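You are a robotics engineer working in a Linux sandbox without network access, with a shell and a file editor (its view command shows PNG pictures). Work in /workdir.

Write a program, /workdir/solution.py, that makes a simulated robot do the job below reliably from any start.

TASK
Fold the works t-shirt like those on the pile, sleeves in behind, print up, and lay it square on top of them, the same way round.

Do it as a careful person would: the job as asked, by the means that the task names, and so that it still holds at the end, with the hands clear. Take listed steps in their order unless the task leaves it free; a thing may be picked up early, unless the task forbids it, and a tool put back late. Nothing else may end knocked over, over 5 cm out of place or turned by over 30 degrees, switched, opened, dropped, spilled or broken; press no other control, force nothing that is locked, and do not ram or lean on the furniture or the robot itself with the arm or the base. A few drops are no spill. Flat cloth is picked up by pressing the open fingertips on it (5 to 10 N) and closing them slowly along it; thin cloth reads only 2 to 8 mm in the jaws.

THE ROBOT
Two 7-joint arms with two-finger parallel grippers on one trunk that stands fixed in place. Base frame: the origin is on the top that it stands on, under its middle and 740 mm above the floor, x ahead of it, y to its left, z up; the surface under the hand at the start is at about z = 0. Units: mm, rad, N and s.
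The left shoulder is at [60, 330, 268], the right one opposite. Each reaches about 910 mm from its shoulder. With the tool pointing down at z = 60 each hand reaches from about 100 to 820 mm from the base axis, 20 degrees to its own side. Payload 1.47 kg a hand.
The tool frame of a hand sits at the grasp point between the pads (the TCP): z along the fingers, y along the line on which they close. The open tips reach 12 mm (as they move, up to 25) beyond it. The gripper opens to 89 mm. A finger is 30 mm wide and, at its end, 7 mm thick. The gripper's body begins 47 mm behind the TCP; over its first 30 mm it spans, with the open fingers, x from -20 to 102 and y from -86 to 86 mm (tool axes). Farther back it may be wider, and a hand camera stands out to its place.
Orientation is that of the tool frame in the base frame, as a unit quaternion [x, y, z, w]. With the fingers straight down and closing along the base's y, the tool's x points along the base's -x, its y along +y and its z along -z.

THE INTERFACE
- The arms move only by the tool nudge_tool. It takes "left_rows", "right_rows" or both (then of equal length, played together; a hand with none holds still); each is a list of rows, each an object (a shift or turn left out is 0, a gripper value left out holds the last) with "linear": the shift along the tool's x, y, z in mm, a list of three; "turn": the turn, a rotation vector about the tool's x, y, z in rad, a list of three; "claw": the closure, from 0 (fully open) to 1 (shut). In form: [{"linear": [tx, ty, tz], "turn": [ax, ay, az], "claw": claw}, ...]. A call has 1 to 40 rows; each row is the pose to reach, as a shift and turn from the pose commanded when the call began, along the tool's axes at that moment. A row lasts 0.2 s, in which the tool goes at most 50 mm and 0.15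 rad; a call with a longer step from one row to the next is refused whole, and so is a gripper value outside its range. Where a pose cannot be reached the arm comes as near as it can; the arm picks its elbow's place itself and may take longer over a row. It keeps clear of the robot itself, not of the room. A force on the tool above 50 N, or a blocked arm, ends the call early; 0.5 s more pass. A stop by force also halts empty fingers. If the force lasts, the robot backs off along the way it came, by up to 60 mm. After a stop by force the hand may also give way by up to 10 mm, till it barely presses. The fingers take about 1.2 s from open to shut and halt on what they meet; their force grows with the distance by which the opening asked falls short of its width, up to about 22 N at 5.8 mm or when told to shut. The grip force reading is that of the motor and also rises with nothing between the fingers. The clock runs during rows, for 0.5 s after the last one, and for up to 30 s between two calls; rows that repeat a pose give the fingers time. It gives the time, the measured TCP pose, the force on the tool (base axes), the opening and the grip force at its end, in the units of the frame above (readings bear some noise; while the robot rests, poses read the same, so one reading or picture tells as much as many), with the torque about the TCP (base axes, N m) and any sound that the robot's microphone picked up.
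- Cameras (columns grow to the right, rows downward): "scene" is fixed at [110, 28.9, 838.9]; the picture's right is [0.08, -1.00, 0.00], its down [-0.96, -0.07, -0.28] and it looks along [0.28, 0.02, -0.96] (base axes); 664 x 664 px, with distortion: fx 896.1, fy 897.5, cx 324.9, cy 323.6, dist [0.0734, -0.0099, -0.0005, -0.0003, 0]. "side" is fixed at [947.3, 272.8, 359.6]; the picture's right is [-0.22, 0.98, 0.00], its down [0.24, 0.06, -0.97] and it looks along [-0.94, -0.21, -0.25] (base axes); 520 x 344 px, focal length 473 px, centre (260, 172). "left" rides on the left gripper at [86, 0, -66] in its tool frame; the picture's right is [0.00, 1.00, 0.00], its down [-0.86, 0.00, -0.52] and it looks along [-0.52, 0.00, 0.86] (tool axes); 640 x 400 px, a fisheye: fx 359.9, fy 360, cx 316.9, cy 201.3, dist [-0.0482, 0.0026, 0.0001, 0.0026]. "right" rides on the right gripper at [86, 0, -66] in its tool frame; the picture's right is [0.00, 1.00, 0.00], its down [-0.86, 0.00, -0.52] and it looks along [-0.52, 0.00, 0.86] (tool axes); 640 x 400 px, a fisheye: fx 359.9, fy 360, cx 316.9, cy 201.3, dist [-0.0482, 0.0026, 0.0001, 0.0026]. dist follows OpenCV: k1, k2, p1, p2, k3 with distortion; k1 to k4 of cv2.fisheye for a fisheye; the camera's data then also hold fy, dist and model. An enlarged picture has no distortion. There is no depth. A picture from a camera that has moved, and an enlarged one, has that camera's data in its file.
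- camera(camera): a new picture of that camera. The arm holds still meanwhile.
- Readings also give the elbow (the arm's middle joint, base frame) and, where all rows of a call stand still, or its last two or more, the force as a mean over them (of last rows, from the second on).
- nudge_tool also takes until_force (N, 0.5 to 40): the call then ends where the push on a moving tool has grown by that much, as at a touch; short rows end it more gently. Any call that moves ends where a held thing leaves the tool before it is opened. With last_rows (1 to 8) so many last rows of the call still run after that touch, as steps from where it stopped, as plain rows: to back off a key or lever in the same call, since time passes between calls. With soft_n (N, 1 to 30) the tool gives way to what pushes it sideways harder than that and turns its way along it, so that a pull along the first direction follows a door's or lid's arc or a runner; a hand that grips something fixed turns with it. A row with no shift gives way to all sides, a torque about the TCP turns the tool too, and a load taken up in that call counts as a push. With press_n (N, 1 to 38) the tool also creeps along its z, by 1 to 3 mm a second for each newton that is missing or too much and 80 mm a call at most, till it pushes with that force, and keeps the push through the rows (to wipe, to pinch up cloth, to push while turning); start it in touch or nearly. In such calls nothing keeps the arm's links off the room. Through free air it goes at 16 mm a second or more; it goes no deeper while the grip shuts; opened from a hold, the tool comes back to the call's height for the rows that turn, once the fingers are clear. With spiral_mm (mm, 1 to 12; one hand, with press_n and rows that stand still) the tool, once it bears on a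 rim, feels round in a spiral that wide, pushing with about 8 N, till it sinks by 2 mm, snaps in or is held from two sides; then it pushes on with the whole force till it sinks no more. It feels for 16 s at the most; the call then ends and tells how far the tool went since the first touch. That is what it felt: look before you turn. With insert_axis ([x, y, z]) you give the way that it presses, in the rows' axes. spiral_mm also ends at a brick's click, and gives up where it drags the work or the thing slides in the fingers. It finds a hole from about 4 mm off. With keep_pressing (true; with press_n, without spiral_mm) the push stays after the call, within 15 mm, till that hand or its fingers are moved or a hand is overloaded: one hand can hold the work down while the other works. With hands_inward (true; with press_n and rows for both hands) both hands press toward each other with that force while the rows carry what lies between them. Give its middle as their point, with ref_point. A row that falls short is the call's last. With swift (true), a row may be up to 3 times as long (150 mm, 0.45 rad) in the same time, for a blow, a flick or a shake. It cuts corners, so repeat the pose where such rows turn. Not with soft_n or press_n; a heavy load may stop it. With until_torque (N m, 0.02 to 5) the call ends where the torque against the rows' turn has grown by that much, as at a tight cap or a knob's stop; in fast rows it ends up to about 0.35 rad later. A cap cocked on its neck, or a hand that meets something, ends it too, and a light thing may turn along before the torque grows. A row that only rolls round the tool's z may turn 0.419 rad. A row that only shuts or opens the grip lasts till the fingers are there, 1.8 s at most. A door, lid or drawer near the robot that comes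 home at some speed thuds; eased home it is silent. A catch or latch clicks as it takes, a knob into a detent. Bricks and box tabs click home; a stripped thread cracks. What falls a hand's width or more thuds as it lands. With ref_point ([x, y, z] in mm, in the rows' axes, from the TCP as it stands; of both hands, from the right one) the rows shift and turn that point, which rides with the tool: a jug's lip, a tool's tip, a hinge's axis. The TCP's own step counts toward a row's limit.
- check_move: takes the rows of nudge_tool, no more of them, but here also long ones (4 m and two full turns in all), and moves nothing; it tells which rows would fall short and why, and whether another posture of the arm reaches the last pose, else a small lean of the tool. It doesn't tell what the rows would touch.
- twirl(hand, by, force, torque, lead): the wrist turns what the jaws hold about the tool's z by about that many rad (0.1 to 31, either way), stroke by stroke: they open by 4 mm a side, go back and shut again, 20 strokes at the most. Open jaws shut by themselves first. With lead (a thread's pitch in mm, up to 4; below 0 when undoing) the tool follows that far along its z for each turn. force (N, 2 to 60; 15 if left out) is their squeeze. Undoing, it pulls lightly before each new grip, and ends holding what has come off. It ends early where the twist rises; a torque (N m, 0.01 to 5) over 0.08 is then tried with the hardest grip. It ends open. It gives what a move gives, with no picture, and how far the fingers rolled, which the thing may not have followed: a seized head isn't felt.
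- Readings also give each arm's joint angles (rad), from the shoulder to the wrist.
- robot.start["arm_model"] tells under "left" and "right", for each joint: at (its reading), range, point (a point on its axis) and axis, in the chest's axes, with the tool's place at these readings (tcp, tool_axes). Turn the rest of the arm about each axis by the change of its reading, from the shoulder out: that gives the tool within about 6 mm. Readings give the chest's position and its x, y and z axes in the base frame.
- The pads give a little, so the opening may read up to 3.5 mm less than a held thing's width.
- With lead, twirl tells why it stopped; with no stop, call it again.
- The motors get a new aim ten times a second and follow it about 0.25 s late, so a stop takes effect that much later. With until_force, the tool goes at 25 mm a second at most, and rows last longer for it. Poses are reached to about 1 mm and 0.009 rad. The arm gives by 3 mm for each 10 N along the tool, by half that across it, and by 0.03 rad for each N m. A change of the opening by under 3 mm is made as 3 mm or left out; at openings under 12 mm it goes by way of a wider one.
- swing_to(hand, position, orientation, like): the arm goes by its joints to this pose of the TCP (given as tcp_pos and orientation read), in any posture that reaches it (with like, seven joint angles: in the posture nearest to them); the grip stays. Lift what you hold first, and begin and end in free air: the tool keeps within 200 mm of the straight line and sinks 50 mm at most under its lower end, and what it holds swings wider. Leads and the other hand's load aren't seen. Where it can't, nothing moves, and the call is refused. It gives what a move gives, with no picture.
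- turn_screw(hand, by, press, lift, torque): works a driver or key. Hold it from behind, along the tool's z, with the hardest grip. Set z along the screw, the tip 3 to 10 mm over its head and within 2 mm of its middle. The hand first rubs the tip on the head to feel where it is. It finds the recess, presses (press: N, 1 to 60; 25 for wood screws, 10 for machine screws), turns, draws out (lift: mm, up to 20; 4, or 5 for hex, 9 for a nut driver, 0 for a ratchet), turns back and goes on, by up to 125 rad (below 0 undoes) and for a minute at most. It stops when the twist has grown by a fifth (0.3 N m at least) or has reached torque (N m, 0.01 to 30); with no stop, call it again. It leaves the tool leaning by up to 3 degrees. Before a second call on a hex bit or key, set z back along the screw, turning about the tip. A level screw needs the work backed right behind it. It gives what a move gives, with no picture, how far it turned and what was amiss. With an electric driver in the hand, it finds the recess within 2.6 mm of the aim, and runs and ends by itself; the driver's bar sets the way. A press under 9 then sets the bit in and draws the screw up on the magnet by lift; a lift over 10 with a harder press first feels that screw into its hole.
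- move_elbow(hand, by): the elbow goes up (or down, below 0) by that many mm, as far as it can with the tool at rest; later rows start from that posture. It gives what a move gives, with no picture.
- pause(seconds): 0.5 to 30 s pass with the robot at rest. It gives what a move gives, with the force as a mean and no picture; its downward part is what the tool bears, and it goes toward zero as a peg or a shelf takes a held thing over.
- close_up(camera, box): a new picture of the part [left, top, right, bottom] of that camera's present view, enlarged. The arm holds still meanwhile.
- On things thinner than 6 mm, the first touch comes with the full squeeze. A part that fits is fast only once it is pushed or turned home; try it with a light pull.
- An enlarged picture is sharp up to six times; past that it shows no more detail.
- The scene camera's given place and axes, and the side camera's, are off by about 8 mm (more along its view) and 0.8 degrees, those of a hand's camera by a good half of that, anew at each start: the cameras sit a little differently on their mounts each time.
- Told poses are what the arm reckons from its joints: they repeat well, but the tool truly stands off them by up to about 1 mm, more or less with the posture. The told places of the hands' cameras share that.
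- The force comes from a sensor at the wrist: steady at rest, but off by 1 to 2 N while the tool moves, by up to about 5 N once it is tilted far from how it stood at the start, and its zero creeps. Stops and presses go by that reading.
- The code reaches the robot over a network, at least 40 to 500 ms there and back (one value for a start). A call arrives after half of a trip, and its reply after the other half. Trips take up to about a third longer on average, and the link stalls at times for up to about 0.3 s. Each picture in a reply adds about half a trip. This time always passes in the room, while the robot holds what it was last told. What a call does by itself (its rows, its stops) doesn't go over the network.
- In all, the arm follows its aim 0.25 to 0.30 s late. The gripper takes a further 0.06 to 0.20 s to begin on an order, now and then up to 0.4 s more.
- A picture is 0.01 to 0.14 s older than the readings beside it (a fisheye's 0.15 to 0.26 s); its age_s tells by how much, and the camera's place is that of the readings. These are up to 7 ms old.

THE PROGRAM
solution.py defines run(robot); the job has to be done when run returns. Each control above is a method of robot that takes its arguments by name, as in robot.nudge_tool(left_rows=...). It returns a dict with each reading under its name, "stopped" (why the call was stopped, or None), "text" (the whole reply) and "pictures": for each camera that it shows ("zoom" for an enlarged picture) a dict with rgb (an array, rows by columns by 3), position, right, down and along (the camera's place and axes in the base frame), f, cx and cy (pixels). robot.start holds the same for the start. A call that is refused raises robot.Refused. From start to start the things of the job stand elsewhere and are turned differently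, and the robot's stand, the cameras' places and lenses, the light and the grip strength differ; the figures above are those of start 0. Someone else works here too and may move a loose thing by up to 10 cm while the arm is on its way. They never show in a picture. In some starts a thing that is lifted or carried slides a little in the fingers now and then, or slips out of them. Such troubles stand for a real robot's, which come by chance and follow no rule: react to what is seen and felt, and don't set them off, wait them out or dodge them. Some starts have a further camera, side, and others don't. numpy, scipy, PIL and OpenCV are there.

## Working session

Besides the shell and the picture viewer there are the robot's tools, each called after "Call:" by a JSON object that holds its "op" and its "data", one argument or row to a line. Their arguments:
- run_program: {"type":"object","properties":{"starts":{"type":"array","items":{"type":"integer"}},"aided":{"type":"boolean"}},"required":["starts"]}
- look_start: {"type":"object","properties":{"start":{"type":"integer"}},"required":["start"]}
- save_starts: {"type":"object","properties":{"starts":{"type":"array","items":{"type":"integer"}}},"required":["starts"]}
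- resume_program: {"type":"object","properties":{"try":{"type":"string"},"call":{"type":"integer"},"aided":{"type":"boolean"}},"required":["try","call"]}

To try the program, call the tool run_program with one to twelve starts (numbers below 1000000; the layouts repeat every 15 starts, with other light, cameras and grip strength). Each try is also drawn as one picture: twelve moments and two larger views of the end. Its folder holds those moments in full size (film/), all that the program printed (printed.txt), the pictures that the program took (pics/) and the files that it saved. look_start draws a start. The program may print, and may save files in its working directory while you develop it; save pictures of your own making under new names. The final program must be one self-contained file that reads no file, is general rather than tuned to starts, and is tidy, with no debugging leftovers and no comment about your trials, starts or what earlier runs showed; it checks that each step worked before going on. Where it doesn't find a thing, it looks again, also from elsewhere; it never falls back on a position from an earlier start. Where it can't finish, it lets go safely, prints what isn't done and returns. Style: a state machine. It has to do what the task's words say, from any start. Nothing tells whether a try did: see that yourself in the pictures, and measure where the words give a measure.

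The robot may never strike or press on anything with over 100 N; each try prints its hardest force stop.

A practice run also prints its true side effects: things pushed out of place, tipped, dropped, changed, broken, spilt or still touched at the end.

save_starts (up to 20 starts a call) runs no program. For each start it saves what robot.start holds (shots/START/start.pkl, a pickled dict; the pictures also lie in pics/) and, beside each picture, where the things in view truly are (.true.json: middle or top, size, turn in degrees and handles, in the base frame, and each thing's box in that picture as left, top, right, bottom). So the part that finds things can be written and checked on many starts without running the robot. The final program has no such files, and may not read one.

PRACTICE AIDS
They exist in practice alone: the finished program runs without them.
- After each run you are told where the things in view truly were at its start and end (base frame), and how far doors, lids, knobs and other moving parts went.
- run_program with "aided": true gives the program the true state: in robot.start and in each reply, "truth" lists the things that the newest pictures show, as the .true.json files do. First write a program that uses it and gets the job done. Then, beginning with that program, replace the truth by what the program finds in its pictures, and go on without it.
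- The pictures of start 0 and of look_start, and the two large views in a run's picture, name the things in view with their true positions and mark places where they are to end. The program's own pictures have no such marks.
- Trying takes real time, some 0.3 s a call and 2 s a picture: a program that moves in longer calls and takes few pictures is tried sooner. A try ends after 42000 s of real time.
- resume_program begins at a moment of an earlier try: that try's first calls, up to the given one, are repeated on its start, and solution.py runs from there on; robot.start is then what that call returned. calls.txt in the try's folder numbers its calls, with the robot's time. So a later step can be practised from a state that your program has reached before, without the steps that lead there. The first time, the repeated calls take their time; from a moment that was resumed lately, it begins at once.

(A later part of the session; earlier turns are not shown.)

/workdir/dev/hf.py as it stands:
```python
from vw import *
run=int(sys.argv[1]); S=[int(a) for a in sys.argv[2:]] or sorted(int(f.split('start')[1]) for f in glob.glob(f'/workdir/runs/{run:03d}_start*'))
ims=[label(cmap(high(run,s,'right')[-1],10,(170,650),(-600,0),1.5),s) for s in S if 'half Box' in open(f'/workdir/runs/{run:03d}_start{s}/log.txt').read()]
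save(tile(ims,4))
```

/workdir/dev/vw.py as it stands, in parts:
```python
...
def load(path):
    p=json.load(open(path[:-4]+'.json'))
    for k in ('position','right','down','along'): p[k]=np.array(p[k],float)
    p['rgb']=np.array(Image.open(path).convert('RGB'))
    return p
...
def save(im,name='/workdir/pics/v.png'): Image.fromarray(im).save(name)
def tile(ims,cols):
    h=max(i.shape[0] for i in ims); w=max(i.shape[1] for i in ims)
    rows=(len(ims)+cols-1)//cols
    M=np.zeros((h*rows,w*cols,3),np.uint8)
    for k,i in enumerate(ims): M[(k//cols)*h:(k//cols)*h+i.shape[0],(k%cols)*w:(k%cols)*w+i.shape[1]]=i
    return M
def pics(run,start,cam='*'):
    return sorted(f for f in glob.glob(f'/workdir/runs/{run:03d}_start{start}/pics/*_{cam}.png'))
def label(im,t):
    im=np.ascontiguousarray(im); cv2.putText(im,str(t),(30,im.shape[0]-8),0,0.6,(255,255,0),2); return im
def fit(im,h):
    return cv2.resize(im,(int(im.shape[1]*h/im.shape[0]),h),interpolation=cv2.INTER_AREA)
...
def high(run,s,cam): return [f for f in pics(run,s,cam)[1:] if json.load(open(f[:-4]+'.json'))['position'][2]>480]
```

```bash
cd /workdir; ls runs/020_start31/pics; cat runs/020_start31/log.txt | cut -c1-220 | head -30; cat runs/020_start31/printed.txt | tail -20
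```

```text
000_left.json
000_left.png
000_right.json
000_right.png
000_scene.json
000_scene.png
000_side.json
000_side.png
002_left.json
002_left.png
004_right.json
004_right.png
007_right.json
007_right.png
009_left.json
009_left.png
012_left.json
012_left.png
014_side.json
014_side.png
015_scene.json
015_scene.png
017_left.json
017_left.png
020_right.json
020_right.png
022_right.json
022_right.png
025_left.json
025_left.png
027_left.json
027_left.png
029_side.json
029_side.png
030_scene.json
030_scene.png
032_left.json
032_left.png
035_right.json
035_right.png
037_right.json
037_right.png
040_left.json
040_left.png
042_left.json
042_left.png
044_side.json
044_side.png
045_scene.json
045_scene.png
047_left.json
047_left.png
050_right.json
050_right.png
052_right.json
052_right.png
055_left.json
055_left.png
057_left.json
057_left.png
059_side.json
059_side.png
061_scene.json
061_scene.png
{'pull': 15}
== survey
#1 swing 2/7 |[380,480,450,0,-22,0] F[0.0,-0.3,0.2] w88.8 e[100,472,527] |[462,-25,341,0,0,0] F[0.0,-0.1,0.1] w88.8 e[125,-286,555]   
#3 swing 4/16 |[380,480,450,0,-22,0] F[0.1,-0.2,0.1] w88.8 e[100,472,527] |[380,-50,450,0,-22,0] F[-0.6,0.2,0.2] w88.8 e[161,-279,543]   
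#5 swing 8/37 |[380,480,450,0,-22,0] F[0.1,-0.1,0.1] w88.8 e[100,472,527] |[380,-220,430,180,14,0] F[0.5,0.0,-0.2] w88.8 e[-54,-378,539]   
#7 swing 10/48 |[380,240,450,0,-22,0] F[0.0,0.2,0.2] w88.8 e[93,333,564] |[380,-220,430,-180,14,0] F[0.5,0.0,-0.2] w88.8 e[-54,-378,539]   
#9 swing 15/67 |[380,240,430,-180,13,0] F[-0.2,0.3,-0.1] w88.8 e[-60,368,538] |[380,-220,430,-180,14,0] F[0.4,-0.1,-0.2] w88.8 e[-54,-378,539]   
SETBACK a move was refused (it found no way there; nothing moved)
   truth [[621,-175,10],[560,250,2],[176,345,7],[201,-183,40]] [179,47,2] 56 [[180,-206,15],[621,-175,10],[560,250,2],[176,345,7]]
== survey
#14 swing 20/88 |[381,480,450,360,-22,0] F[0.1,-0.2,0.2] w88.8 e[103,472,526] |[380,-220,430,-180,14,0] F[0.3,-0.1,-0.3] w88.8 e[-54,-378,539]   
#16 swing 24/106 |[381,480,450,0,-22,0] F[0.0,-0.2,0.2] w88.8 e[102,472,526] |[380,-50,450,-360,-22,0] F[-0.6,0.2,0.1] w88.8 e[159,-276,544]   
#18 swing 28/123 |[381,480,450,0,-22,0] F[0.2,-0.2,0.1] w88.8 e[102,472,526] |[380,-220,430,180,14,0] F[0.9,-0.5,-0.2] w88.8 e[-54,-378,539]   
#20 swing 30/134 |[380,240,449,0,-22,0] F[-0.1,-0.1,0.1] w88.8 e[91,334,564] |[380,-220,430,-180,14,0] F[0.4,-0.1,-0.5] w88.8 e[-55,-378,539]   
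#22 swing 35/154 |[380,240,430,-180,13,0] F[0.1,0.0,0.1] w88.8 e[-60,368,538] |[380,-220,430,-180,14,0] F[0.4,-0.1,-0.4] w88.8 e[-54,-378,539]   
SETBACK a move was refused (it found no way there; nothing moved)
   truth [[621,-175,10],[560,250,2],[176,345,7],[201,-183,40]] [179,47,2] 56 [[180,-206,15],[621,-175,10],[560,250,2],[176,345,7]]
== survey
#27 swing 40/178 |[380,480,450,0,-22,0] F[-0.5,-0.4,0.2] w88.8 e[102,471,527] |[380,-220,430,-180,14,0] F[0.4,-0.1,-0.5] w88.8 e[-54,-378,539]   
#29 swing 44/196 |[380,480,450,0,-22,0] F[0.1,-0.3,0.4] w88.8 e[101,471,527] |[380,-50,450,-360,-22,0] F[-0.5,0.2,0.0] w88.8 e[159,-277,544]   
#31 swing 48/213 |[380,480,450,0,-22,0] F[0.1,-0.3,0.4] w88.8 e[101,471,527] |[380,-220,430,180,14,0] F[0.6,0.0,-0.3] w88.8 e[-53,-378,539]   
#33 swing 50/224 |[380,241,449,0,-22,0] F[-0.1,0.0,0.5] w88.8 e[92,333,564] |[380,-220,430,-180,14,0] F[0.4,0.1,-0.2] w88.8 e[-53,-378,539]   
#35 swing 55/247 |[380,242,430,-180,13,0] F[0.1,0.0,0.0] w88.8 e[-61,368,537] |[380,-220,430,-180,14,0] F[0.4,0.1,-0.2] w88.8 e[-53,-378,539]   
SETBACK a move was refused (it found no way there; nothing moved)
   truth [[621,-175,10],[560,250,2],[176,345,7],[201,-183,40]] [179,47,2] 56 [[180,-206,15],[621,-175,10],[560,250,2],[176,345,7]]
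== survey
#40 swing 60/271 |[380,480,450,0,-22,0] F[0.2,0.0,0.3] w88.8 e[101,472,526] |[380,-220,430,-180,14,0] F[0.5,0.1,-0.3] w88.8 e[-53,-378,539]   
#42 swing 64/287 |[380,480,450,0,-22,0] F[0.2,-0.1,0.3] w88.8 e[101,472,526] |[380,-50,450,-360,-22,0] F[-0.4,0.0,0.1] w88.8 e[158,-277,544]   
#44 swing 68/307 |[380,480,450,0,-22,0] F[0.2,-0.1,0.3] w88.8 e[101,472,526] |[380,-220,430,-180,14,0] F[0.5,0.0,-0.4] w88.8 e[-55,-378,538]   
#46 swing 71/319 |[379,240,450,0,-22,0] F[0.0,0.1,0.2] w88.8 e[91,335,564] |[381,-220,430,-180,14,0] F[0.6,0.0,-0.3] w88.8 e[-55,-378,538]   
In survey: a move was refused (it found no way there; nothing moved).
In survey: a move was refused (it found no way there; nothing moved).
In survey: a move was refused (it found no way there; nothing moved).
In survey: a move was refused (it found no way there; nothing moved).
Not done: the shirt is not folded and on the pile
```

```bash
cd /workdir; cat > /tmp/a.py <<'E'
from vw import *
ims=[]
for s in (31,30,33,44):
    for f in high(20,s,'left')[:1]+high(20,s,'right')[:2]:
        ims.append(label(fit(load(f)['rgb'],280),s))
save(tile(ims,3))
E
dev/py /tmp/a.py
```

```text
(no output)
```

View /workdir/pics/v.png

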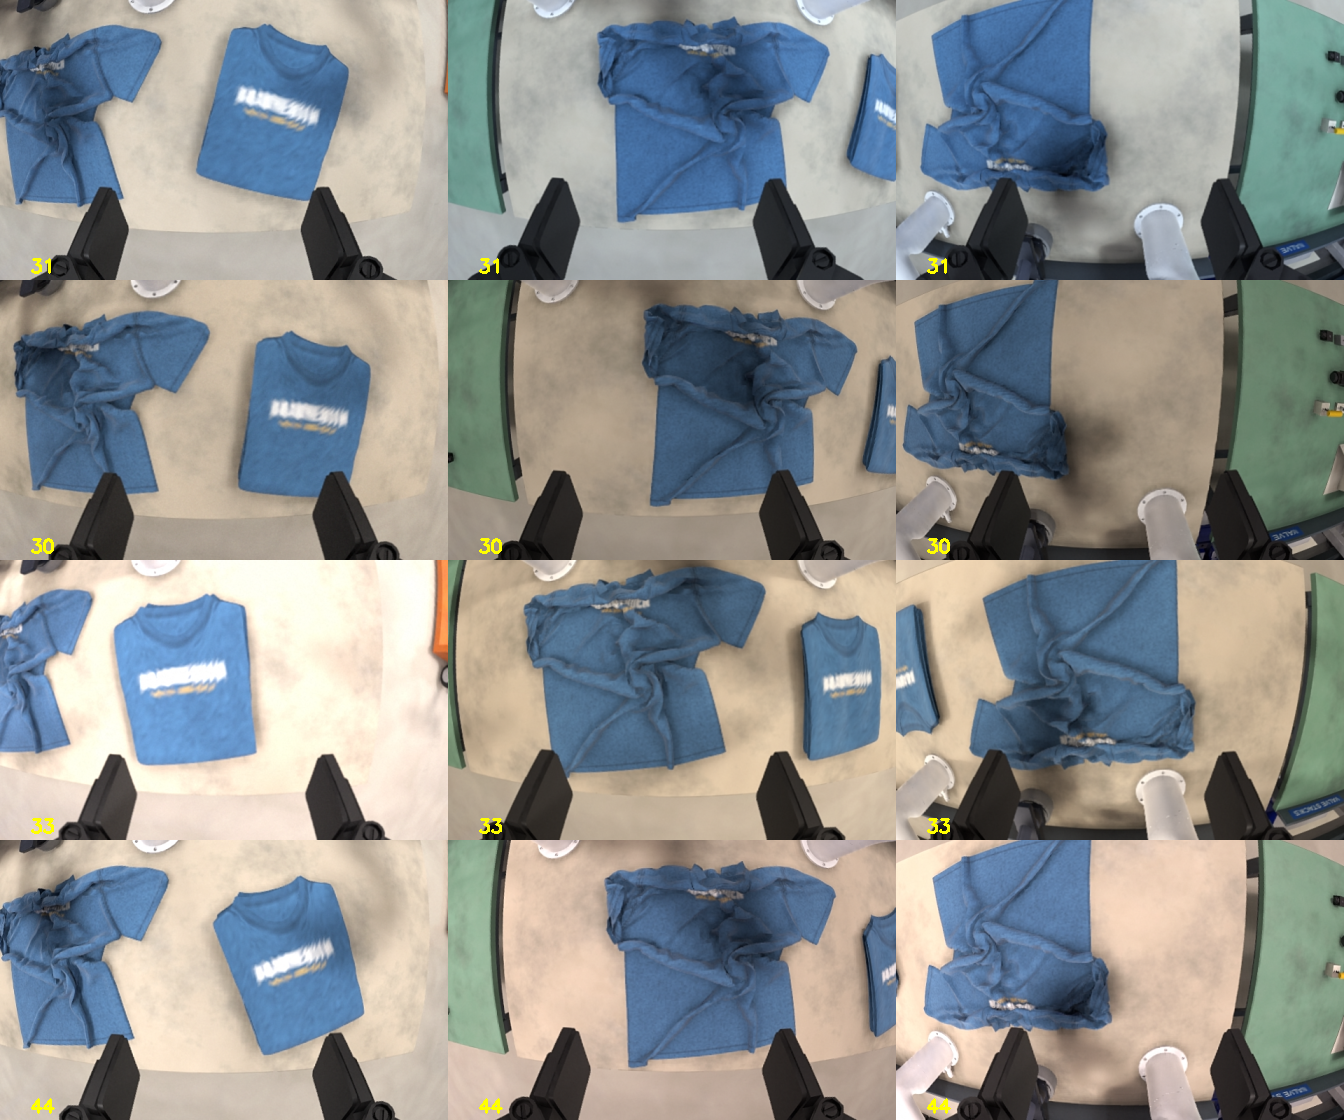

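```bash
cd /workdir; cat > /tmp/a.py <<'E'
from vw import *
files=sorted(glob.glob('/workdir/shots/*/pics/000_left.png')+glob.glob('/workdir/shots/*/pics/000_right.png'))
for r in (18,19,20):
    for d in glob.glob(f'/workdir/runs/{r:03d}_start*'):
        s=int(d.split('start')[1])
        files+=pics(r,s,'left')[1:]+pics(r,s,'right')[1:]
H=np.zeros((200,200))
rows=[]
for f in files:
    rgb=cv2.GaussianBlur(np.array(Image.open(f).convert('RGB')).astype(np.float32),(0,0),0.8)
    r,g,b=np.moveaxis(rgb,-1,0)
    a=(b-r)/(b+r+20); c=(b-g)/(b+g+20)
    H+=np.histogram2d(a.ravel(),c.ravel(),200,[[-.5,.5],[-.5,.5]])[0]
    m=(a>.1)&(c>-0.02)
    if m.sum()>3000: rows.append((np.percentile(c[m],[1,50]).round(3).tolist(),np.percentile(a[m],[5,50]).round(3).tolist(),f[9:]))
rows.sort(key=lambda r:r[0][1])
for r in rows[:8]+rows[-3:]: print(r)
rows.sort(key=lambda r:r[1][1])
for r in rows[:8]+rows[-3:]: print(r)
im=np.uint8(np.clip(np.log10(H+1)*38,0,255))
im=cv2.applyColorMap(cv2.resize(im,(800,800),interpolation=cv2.INTER_NEAREST),cv2.COLORMAP_JET)[...,::-1].copy()
for k in range(0,800,80):
    im[k,::4]=255; im[::4,k]=255
    cv2.putText(im,f'{k/800-.5:.1f}',(2,k+12),0,.4,(255,255,255),1); cv2.putText(im,f'{k/800-.5:.1f}',(k+2,795),0,.4,(255,255,255),1)
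save(im)
print(len(files))
E
dev/py /tmp/a.py
```

```text
([0.044, 0.082], [0.115, 0.197], 'runs/018_start7/pics/066_left.png')
([0.054, 0.085], [0.167, 0.22], 'shots/7/pics/000_left.png')
([0.052, 0.085], [0.134, 0.191], 'runs/019_start18/pics/061_right.png')
([0.05, 0.086], [0.123, 0.197], 'runs/020_start39/pics/081_left.png')
([0.048, 0.087], [0.136, 0.217], 'runs/018_start7/pics/021_left.png')
([0.047, 0.087], [0.168, 0.228], 'runs/018_start7/pics/073_left.png')
([0.05, 0.088], [0.169, 0.227], 'runs/018_start7/pics/010_left.png')
([0.05, 0.088], [0.165, 0.226], 'runs/018_start7/pics/013_left.png')
([0.014, 0.171], [0.123, 0.357], 'runs/020_start31/pics/052_right.png')
([0.048, 0.172], [0.213, 0.361], 'runs/020_start31/pics/020_right.png')
([0.047, 0.172], [0.208, 0.362], 'runs/020_start31/pics/050_right.png')
([0.045, 0.089], [0.111, 0.182], 'runs/019_start25/pics/093_left.png')
([0.059, 0.09], [0.111, 0.183], 'runs/019_start25/pics/080_left.png')
([0.068, 0.095], [0.133, 0.184], 'runs/018_start2/pics/052_right.png')
([0.059, 0.088], [0.126, 0.186], 'runs/019_start25/pics/067_right.png')
([0.052, 0.085], [0.134, 0.191], 'runs/019_start18/pics/061_right.png')
([0.054, 0.09], [0.136, 0.195], 'runs/018_start10/pics/062_right.png')
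([0.068, 0.105], [0.122, 0.196], 'runs/019_start23/pics/076_left.png')
([0.044, 0.082], [0.115, 0.197], 'runs/018_start7/pics/066_left.png')
([0.048, 0.171], [0.213, 0.361], 'runs/020_start31/pics/035_right.png')
([0.048, 0.172], [0.213, 0.361], 'runs/020_start31/pics/020_right.png')
([0.047, 0.172], [0.208, 0.362], 'runs/020_start31/pics/050_right.png')
667
```

View /workdir/pics/v.png

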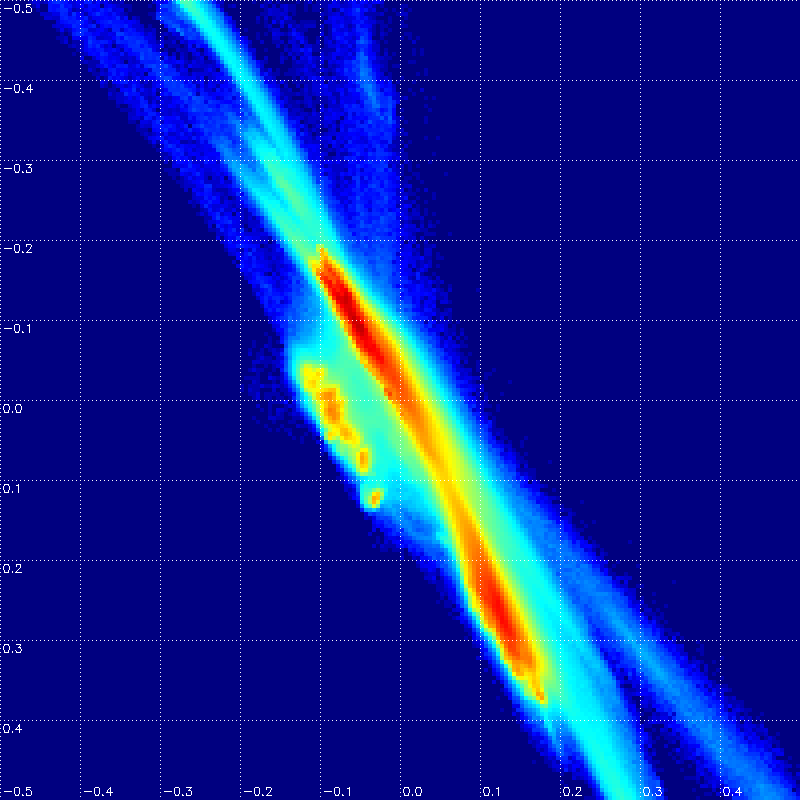

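```bash
cd /workdir; cat > /tmp/a.py <<'E'
from vw import *
files=sorted(glob.glob('/workdir/shots/*/pics/000_left.png')+glob.glob('/workdir/shots/*/pics/000_right.png'))
for r in (18,19,20):
    for d in glob.glob(f'/workdir/runs/{r:03d}_start*'):
        s=int(d.split('start')[1])
        files+=pics(r,s,'left')[1:]+pics(r,s,'right')[1:]
rows=[]
for f in files:
    rgb=cv2.GaussianBlur(np.array(Image.open(f).convert('RGB')).astype(np.float32),(0,0),0.8)
    r,g,b=np.moveaxis(rgb,-1,0)
    a=(b-r)/(b+r+20); c=(b-g)/(b+g+20)
    m=cv2.erode(np.uint8((a>.08)&(c>0.03)),np.ones((5,5),np.uint8))>0
    L=rgb.mean(2)
    t=(cv2.dilate(np.uint8(m),np.ones((11,11),np.uint8))==0)&(L>90)&(g<np.maximum(r,b)+4)
    if m.sum()>3000 and t.sum()>3000: rows.append([*np.percentile(a[m],[2,50]),*np.percentile(a[t],[50,95]),np.median(L[m]),np.median(L[t]),f[9:]])
A=np.array([r[:6] for r in rows])
np.set_printoptions(precision=3,suppress=True)
print(np.percentile(A,[0,2,50,98,100],axis=0))
print(np.percentile(A[:,1]-A[:,2],[0,2,50,98,100]))
for k in np.argsort(-A[:,2])[:10]: print(A[k],rows[k][6])
E
dev/py /tmp/a.py
```

```text
[[  0.089   0.184  -0.18   -0.161  23.707 106.554]
 [  0.102   0.208  -0.158  -0.127  37.795 126.67 ]
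 [  0.189   0.266  -0.106  -0.053  99.186 163.368]
 [  0.259   0.333  -0.035   0.025 134.418 209.407]
 [  0.288   0.363  -0.005   0.065 160.056 249.057]]
[0.294 0.334 0.374 0.401 0.407]
[  0.288   0.362  -0.005   0.027 105.862 178.146] runs/020_start31/pics/004_right.png
[  0.287   0.363  -0.005   0.027 101.128 170.236] runs/020_start31/pics/050_right.png
[  0.276   0.362  -0.005   0.026 102.78  172.803] runs/020_start31/pics/020_right.png
[  0.279   0.362  -0.005   0.026 106.653 178.916] runs/020_start31/pics/035_right.png
[  0.102   0.31   -0.006   0.033  57.898 144.19 ] runs/019_start29/pics/039_right.png
[  0.274   0.345  -0.007   0.006 117.263 189.83 ] shots/200/pics/000_left.png
[  0.116   0.359  -0.007   0.064 102.744 180.42 ] runs/020_start31/pics/052_right.png
[  0.113   0.359  -0.007   0.064 103.621 182.496] runs/020_start31/pics/022_right.png
[  0.115   0.359  -0.007   0.065 102.635 180.551] runs/020_start31/pics/007_right.png
[  0.111   0.359  -0.007   0.062 100.914 177.797] runs/020_start31/pics/037_right.png
```

```bash
cd /workdir; for d in runs/020_start*; do echo "== $d $(head -1 $d/log.txt)"; grep -E "^(half|grips|side grips|packet)|depth|tension" $d/log.txt | cut -c1-150 | tr '\n' ';' | sed 's/   */ /g'; echo; done
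```

```text
== runs/020_start30 {}
grips 0 [153, 304] [153, -26]; depth 14; depth 6; tension 0 0.0 352; tension 16 0.1 368; tension 32 0.8 384; tension 47 1.8 398; tension 55 2.6 405; tension 61 3.4 410;half Box([357, -299] -0.3 [33, 180]) skew -1.8 length 384 collar 11 sides [-262, 273];side grips [127, 356];packet Box([405, 151] -5.6 [368, 287]) print Box([340, 166] -9.1 [35, 182]) [-60, 3];packet Box([411, 668] -5.7 [369, 287]) print Box([347, 683] -8.4 [36, 182]) [-55, 1];
== runs/020_start31 {'pull': 15}

== runs/020_start32 {'SHOULDER_GRIP': 177, 'SHOULDER_V': 64, 'TAUT_SPAN': 420}
grips -2 [152, 243] [136, -117]; depth 6; depth 6; tension 0 0.3 389; tension 16 0.5 405; tension 32 0.5 421; tension 48 1.2 436; tension 60 1.9 448; tension 68 2.7 457;half Box([372, -315] -3.5 [35, 186]) skew -6.2 length 372 collar -3 sides [-209, 295];side grips [104, 336];packet Box([387, 156] -4.7 [366, 290]) print Box([337, 169] -9.2 [35, 182]) [-57, 7];packet Box([310, 615] 10.9 [366, 290]) print Box([258, 614] 7.0 [36, 183]) [-56, 9];
== runs/020_start33 {'SHOULDER_GRIP': 177, 'SHOULDER_V': 64, 'TAUT_SPAN': 420, 'pull': 15}
grips 6 [111, 27] [152, -332]; depth 6; depth 14; tension 0 0.5 390; tension 16 0.9 405; tension 30 1.4 418; tension 41 2.2 429; tension 47 2.7 435;half Box([351, -306] -3.9 [34, 182]) skew -4.5 length 381 collar 1 sides [-268, 285];side grips [122, 348];packet Box([399, 158] -4.0 [392, 288]) print Box([341, 164] -6.7 [35, 182]) [-59, 2];packet Box([367, 411] 11.7 [393, 289]) print Box([310, 402] 9.1 [36, 184]) [-61, 3];
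== runs/020_start34 {}
grips 2 [150, 260] [159, -70]; depth 6; depth 6; tension 0 0.0 352; tension 16 0.1 368; tension 32 0.5 383; tension 48 1.0 399; tension 61 2.2 412; tension 67 2.8 418;half Box([369, -303] -0.7 [34, 180]) skew -4.4 length 367 collar 8 sides [-236, 250];side grips [95, 332];packet Box([388, 129] -6.5 [374, 287]) print Box([333, 143] -7.8 [35, 180]) [-57, 7];packet Box([342, 593] 0.0 [372, 286]) print Box([288, 601] -1.2 [36, 181]) [-51, 8];
== runs/020_start35 {'pull': 15, 'lean3': 30}
grips 2 [162, 246] [176, -82]; depth 6; depth 6; tension 0 -0.4 350; tension 16 -0.5 366; tension 32 -0.1 382; tension 48 0.3 398; tension 64 1.9 413; tension 71 2.7 421;half Box([358, -309] -2.5 [33, 178]) skew -5.2 length 369 collar 2 sides [-268, 268];side grips [98, 332];packet Box([394, 140] -4.8 [377, 286]) print Box([341, 150] -4.8 [36, 182]) [-54, 3];packet Box([366, 628] 0.8 [376, 287]) print Box([311, 635] 0.8 [36, 183]) [-53, 3];
== runs/020_start37 {'SHOULDER_GRIP': 177, 'SHOULDER_V': 64, 'TAUT_SPAN': 420, 'lean3': 30}
grips 11 [111, -2] [180, -356]; depth 6; depth 6; tension 0 0.5 387; tension 16 0.7 403; tension 31 0.9 418; tension 45 2.0 432; tension 52 2.6 438; tension 58 2.8 444;half Box([364, -304] -2.3 [32, 185]) skew -3.4 length 378 collar 10 sides [-260, 295];side grips [116, 345];packet Box([407, 151] 4.0 [367, 289]) print Box([344, 153] 1.2 [34, 186]) [-61, 3];packet Box([402, 435] 20.3 [368, 289]) print Box([341, 421] 17.4 [36, 188]) [-70, 6];
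== runs/020_start38 {'open2': 60, 'press': 8, 'u': 138}
grips 1 [170, 246] [174, -82]; depth 6; depth 6; tension 0 -0.1 352; tension 16 -0.2 368; tension 32 0.3 384; tension 48 1.1 400; tension 60 2.4 411; tension 66 3.1 416;half Box([363, -308] -0.6 [32, 183]) skew -3.8 length 376 collar 12 sides [-226, 265];side grips [112, 344];packet Box([390, 142] -4.6 [371, 285]) print Box([327, 152] -8.8 [35, 179]) [-57, 4];packet Box([385, 619] -14.0 [374, 284]) print Box([325, 640] -17.3 [35, 180]) [-45, 5];
== runs/020_start39 {'deep': 10, 'pull': 25}
grips 0 [154, 84] [153, -244]; depth 10; depth 10; tension 0 0.2 350; tension 16 0.5 367; tension 32 1.4 382; tension 43 1.7 392; tension 51 2.8 400;half Box([330, -314] -3.3 [33, 159]) skew -1.1 length 378 collar 13 sides [-225, 279];side grips [116, 346];packet Box([396, 147] -4.8 [390, 284]) print Box([342, 163] -4.0 [36, 177]) [-49, 11];packet Box([355, 471] 2.1 [391, 284]) print Box([299, 481] 3.2 [35, 177]) [-46, 14];
== runs/020_start41 {'SHOULDER_GRIP': 177, 'SHOULDER_V': 64, 'TAUT_SPAN': 420, 'pull': 15, 'open2': 74, 'u': 132}
grips 2 [144, 228] [158, -132]; depth 6; depth 6; tension 0 1.0 387; tension 13 1.0 401; tension 27 1.4 413; tension 37 1.7 424; tension 46 2.0 432; tension 52 2.7 439;half Box([361, -305] -3.9 [35, 183]) skew -5.1 length 364 collar 1 sides [-216, 271];side grips [88, 330];packet Box([394, 147] -3.9 [366, 299]) print Box([344, 164] -7.0 [36, 177]) [-55, 11];packet Box([362, 603] 7.0 [368, 298]) print Box([310, 612] 4.6 [37, 179]) [-56, 13];
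== runs/020_start42 {'pull': 15, 'h': 276}
grips 8 [110, 57] [153, -272]; depth 6; depth 6; tension 0 0.3 350; tension 16 0.6 366; tension 32 0.5 382; tension 48 0.6 398; tension 63 1.5 414; tension 73 2.1 423; tension 79 2.5 429; tension 85 3.3 434;half Box([356, -315] -2.8 [35, 184]) skew -6.1 length 370 collar 8 sides [-260, 278];side grips [99, 333];packet Box([391, 140] -4.8 [373, 292]) print Box([340, 155] -5.2 [36, 181]) [-54, 8];packet Box([358, 444] 1.6 [374, 292]) print Box([306, 453] 1.5 [36, 181]) [-52, 8];
== runs/020_start44 {'hem': 14}
grips 5 [138, 210] [165, -118]; depth 6; depth 6; tension 0 -0.1 350; tension 16 -0.1 365; tension 32 0.3 381; tension 48 0.7 396; tension 64 1.9 412; tension 71 2.5 419; tension 77 3.4 425;half Box([362, -304] -1.1 [35, 185]) skew -0.6 length 367 collar 9 sides [-218, 269];side grips [87, 337];packet Box([409, 136] 6.3 [375, 294]) print Box([355, 136] 7.1 [37, 185]) [-56, 7];packet Box([365, 634] 21.6 [376, 294]) print Box([313, 621] 22.1 [38, 186]) [-69, 4];
```

```bash
cd /workdir; dev/py pk.py 20 -1 | cut -c1-150; cp pics/v.png pics/pk20.png; dev/py hf.py 20; cp pics/v.png pics/hf20.png
```

```text
30 Box([411, 668] -5.7 [369, 287]) print Box([347, 683] -8.4 [36, 182]) [-55, 1] top 85
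32 Box([310, 615] 10.9 [366, 290]) print Box([258, 614] 7.0 [36, 183]) [-56, 9] top 85
33 Box([367, 411] 11.7 [393, 289]) print Box([310, 402] 9.1 [36, 184]) [-61, 3] top 82
34 Box([342, 593] 0.0 [372, 286]) print Box([288, 601] -1.2 [36, 181]) [-51, 8] top 82
35 Box([366, 628] 0.8 [376, 287]) print Box([311, 635] 0.8 [36, 183]) [-53, 3] top 80
37 Box([402, 435] 20.3 [368, 289]) print Box([341, 421] 17.4 [36, 188]) [-70, 6] top 87
38 Box([385, 619] -14.0 [374, 284]) print Box([325, 640] -17.3 [35, 180]) [-45, 5] top 87
39 Box([355, 471] 2.1 [391, 284]) print Box([299, 481] 3.2 [35, 177]) [-46, 14] top 96
41 Box([362, 603] 7.0 [368, 298]) print Box([310, 612] 4.6 [37, 179]) [-56, 13] top 81
42 Box([358, 444] 1.6 [374, 292]) print Box([306, 453] 1.5 [36, 181]) [-52, 8] top 81
44 Box([365, 634] 21.6 [376, 294]) print Box([313, 621] 22.1 [38, 186]) [-69, 4] top 83
```

View /workdir/pics/pk20.png

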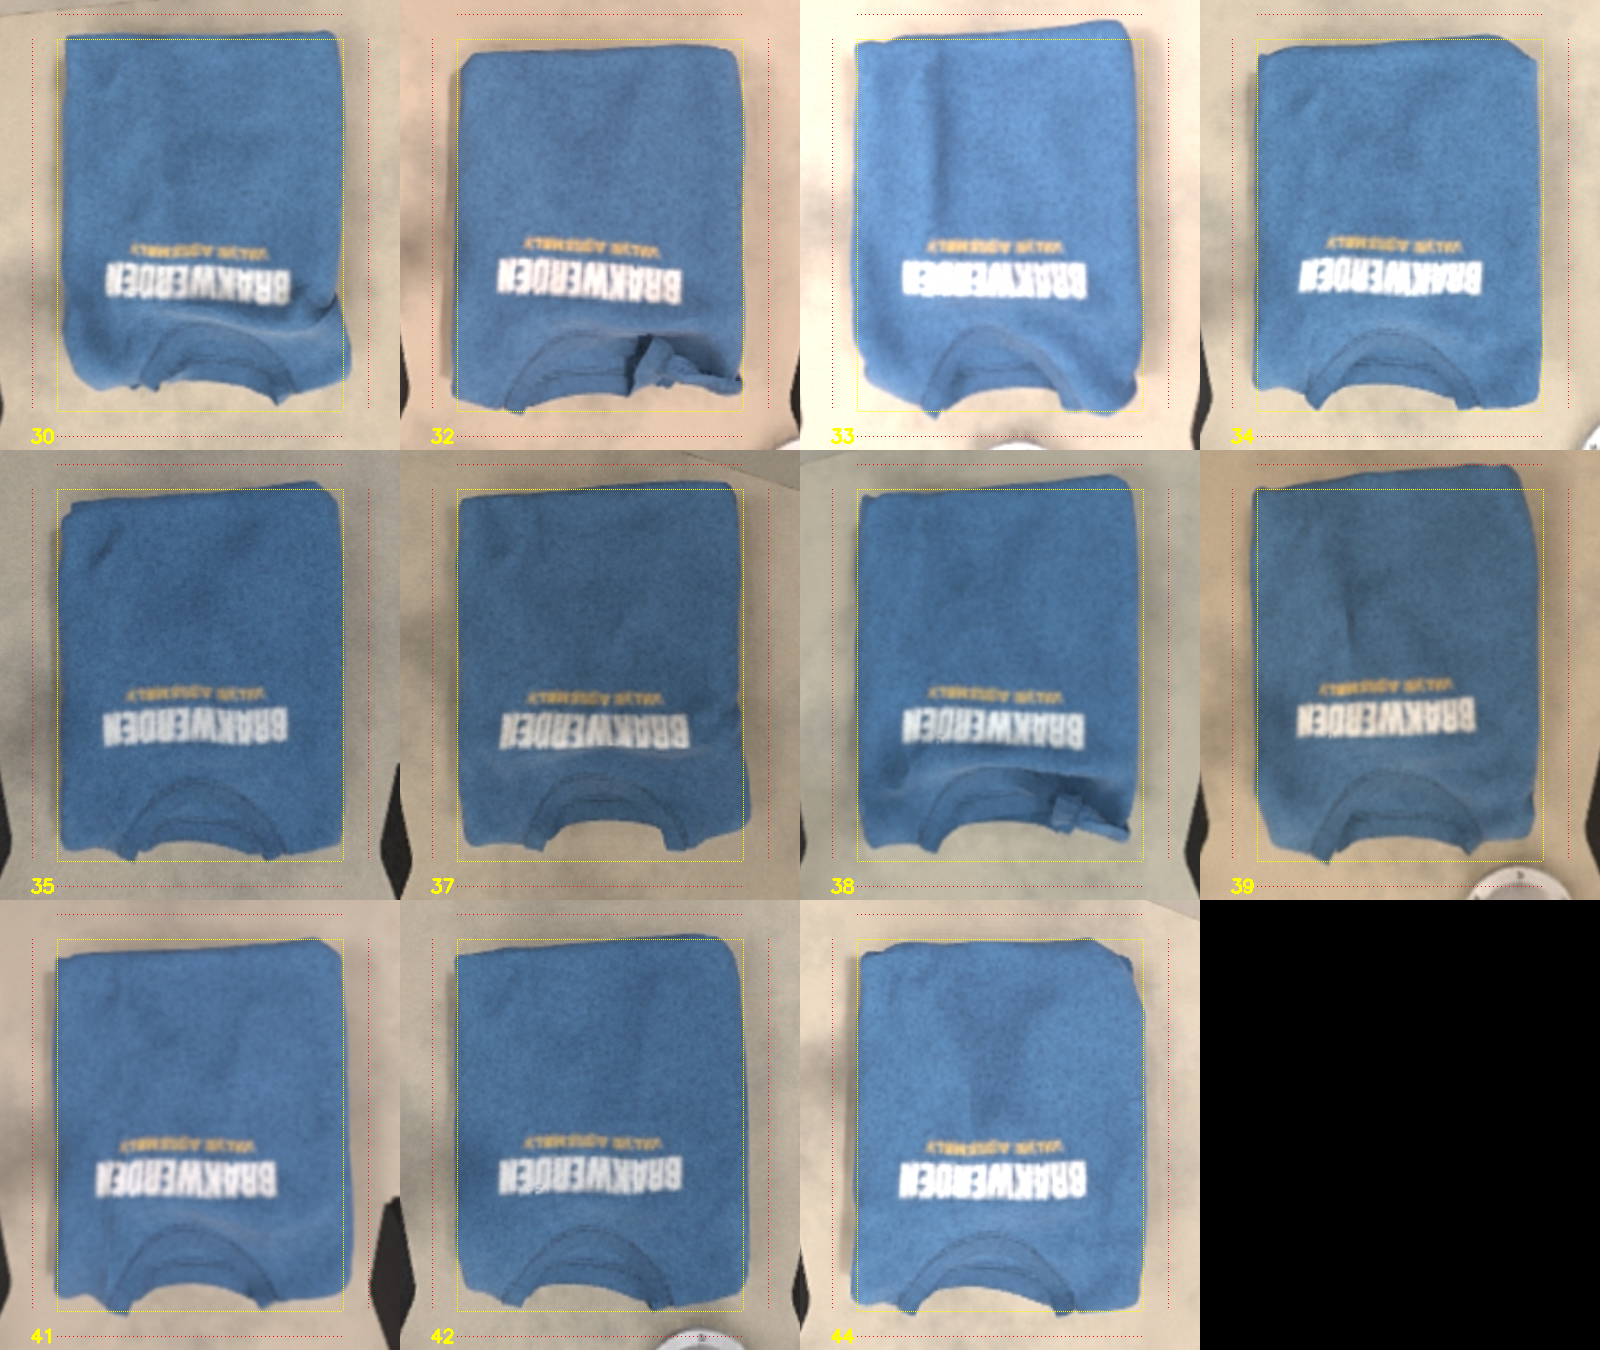

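View /workdir/pics/hf20.png

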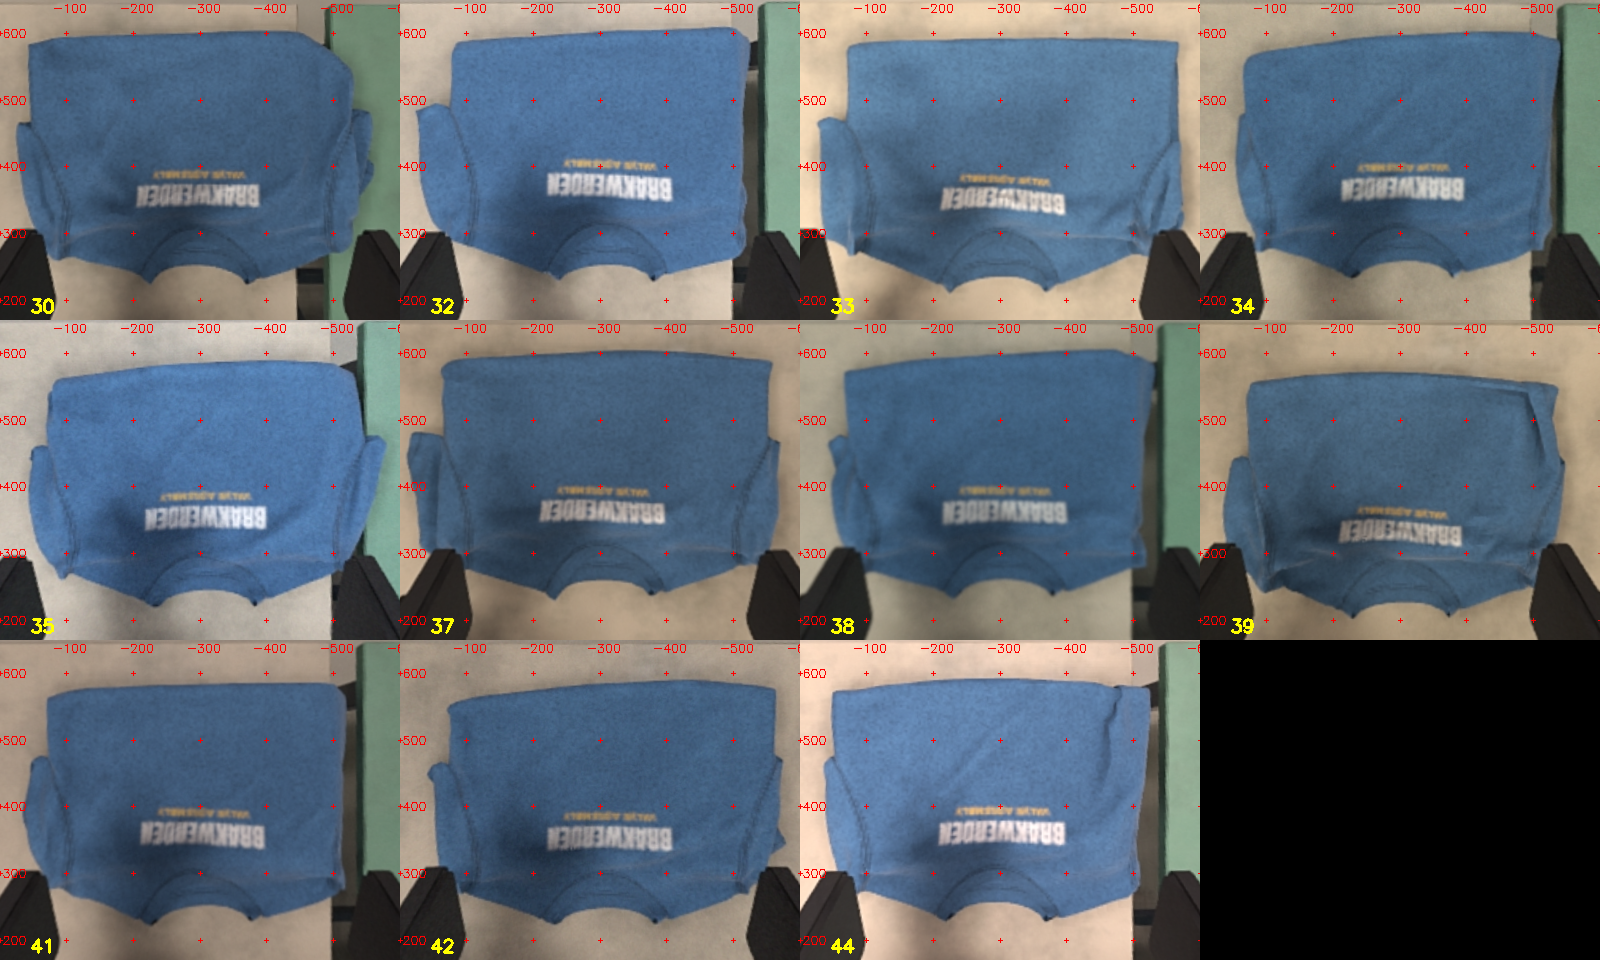

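```bash
cd /workdir; grep -nE "^==|displaced|^pile|^goal|^packet|swing" runs/020_start33/log.txt | cut -c1-170 | tail -32; ls runs/020_start33/pics | grep png | tr '\n' ' '
```

```text
12:#13 swing 21/98 |[280,29,210,186,-22,-2] F[0.2,0.0,0.1] w88.8 e[72,315,565] |[380,-220,430,-180,14,0] F[-0.2,-0.7,0.3] w88.8 e[-54,-379,539]   
13:#14 swing 23/106 |[280,29,210,187,-22,-3] F[0.3,0.1,0.2] w88.8 e[72,316,565] |[280,-328,211,-174,-34,-4] F[1.0,1.9,0.3] w88.8 e[21,-339,563]   
15:   displaced 94 0
16:   displaced 36 0
22:== fold_across
38:== measure_half
39:#34 swing 58/1590 |[381,149,260,180,0,0] F[0.5,-0.2,0.1] w88.8 e[22,372,560] |[452,-299,431,-180,22,0] F[-0.1,-1.1,0.4] w88.8 e[-49,-342,545]   
44:== fetch_pile
45:#36 swing 60/1596 |[412,417,430,187,19,2] F[0.3,-0.1,0.0] w88.8 e[-62,301,538] |[451,-300,430,-180,22,0] F[-0.3,-1.4,0.1] w88.8 e[-51,-342,544]   
49:pile Box([370, 407] 8.6 [350, 284])
50:goal Box([395, 157] -9.0 [350, 284]) 6
51:#38 swing 63/1606 |[328,600,164,279,0,0] F[0.0,0.0,0.4] w88.8 e[50,324,565] |[451,-300,430,-180,22,0] F[-0.2,-1.4,0.4] w88.8 e[-51,-342,544]   
52:   displaced 1256 0
56:#43 swing 73/1652 |[440,150,430,171,22,-3] F[-0.1,0.2,0.1] w88.8 e[-6,376,555] |[451,-300,430,-180,22,0] F[-0.3,-1.2,0.3] w88.8 e[-51,-342,544]   
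60:pile Box([399, 156] -5.5 [351, 281])
61:== take_side
63:#45 swing 75/1662 |[336,1,210,178,0,0] F[0.1,0.0,0.1] w88.8 e[71,315,565] |[451,-300,430,-180,22,0] F[-0.1,-1.3,0.1] w88.8 e[-51,-342,544]   
64:#46 swing 77/1670 |[336,1,211,178,0,0] F[0.1,-0.2,0.4] w88.8 e[71,315,565] |[562,-176,210,-181,0,0] F[0.2,-0.3,-0.1] w88.8 e[184,-353,538]   
66:   displaced 0 0
67:   displaced 9 0
71:== lay_on_pile
78:#59 swing 105/2831 |[373,336,224,175,-1,-15] F[0.2,0.0,0.5] w88.8 e[-39,369,546] |[421,-480,299,-180,0,0] F[0.1,0.1,0.2] w88.8 e[25,-319,563]   
79:== inspect
80:#60 swing 107/2837 |[444,151,430,174,22,-2] F[-0.1,-0.6,0.2] w88.8 e[24,411,552] |[420,-480,300,-180,0,0] F[0.0,0.0,0.2] w88.8 e[25,-319,563]   
84:packet Box([399, 158] -4.0 [392, 288]) print Box([341, 164] -6.7 [35, 182]) [-59, 2]
85:== return_pile
86:#63 swing 109/2848 |[392,-42,166,84,1,8] F[0.3,-0.3,0.2] w88.8 e[152,251,540] |[421,-480,300,-180,0,0] F[0.0,0.0,0.3] w88.8 e[25,-319,563]   
87:   displaced 2128 0
91:== relocate_pile
92:#68 swing 118/3033 |[415,415,431,188,19,3] F[0.1,-0.2,0.2] w88.8 e[-59,298,539] |[421,-479,299,-180,0,0] F[0.0,0.0,0.3] w88.8 e[25,-319,563]   
96:packet Box([367, 411] 11.7 [393, 289]) print Box([310, 402] 9.1 [36, 184]) [-61, 3]
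97:== finish
000_left.png 000_right.png 000_scene.png 000_side.png 002_left.png 004_right.png 007_right.png 009_left.png 012_left.png 014_left.png 019_left.png 020_right.png 043_right.png 045_left.png 048_left.png 054_left.png 059_left.png 060_right.png 068_side.png 077_left.png 078_side.png 080_left.png 087_left.png 088_side.png 
```

```bash
cd /workdir; cat > /tmp/a.py <<'E'
from vw import *
ims=[]
for s in (33,41):
    for cam in ('left','right'):
        for f in pics(20,s,cam)[1:]:
            if json.load(open(f[:-4]+'.json'))['position'][2]<400: ims.append(label(fit(load(f)['rgb'],250),f"{s} {os.path.basename(f)}"))
save(tile(ims,3))
E
dev/py /tmp/a.py
```

```text
(no output)
```

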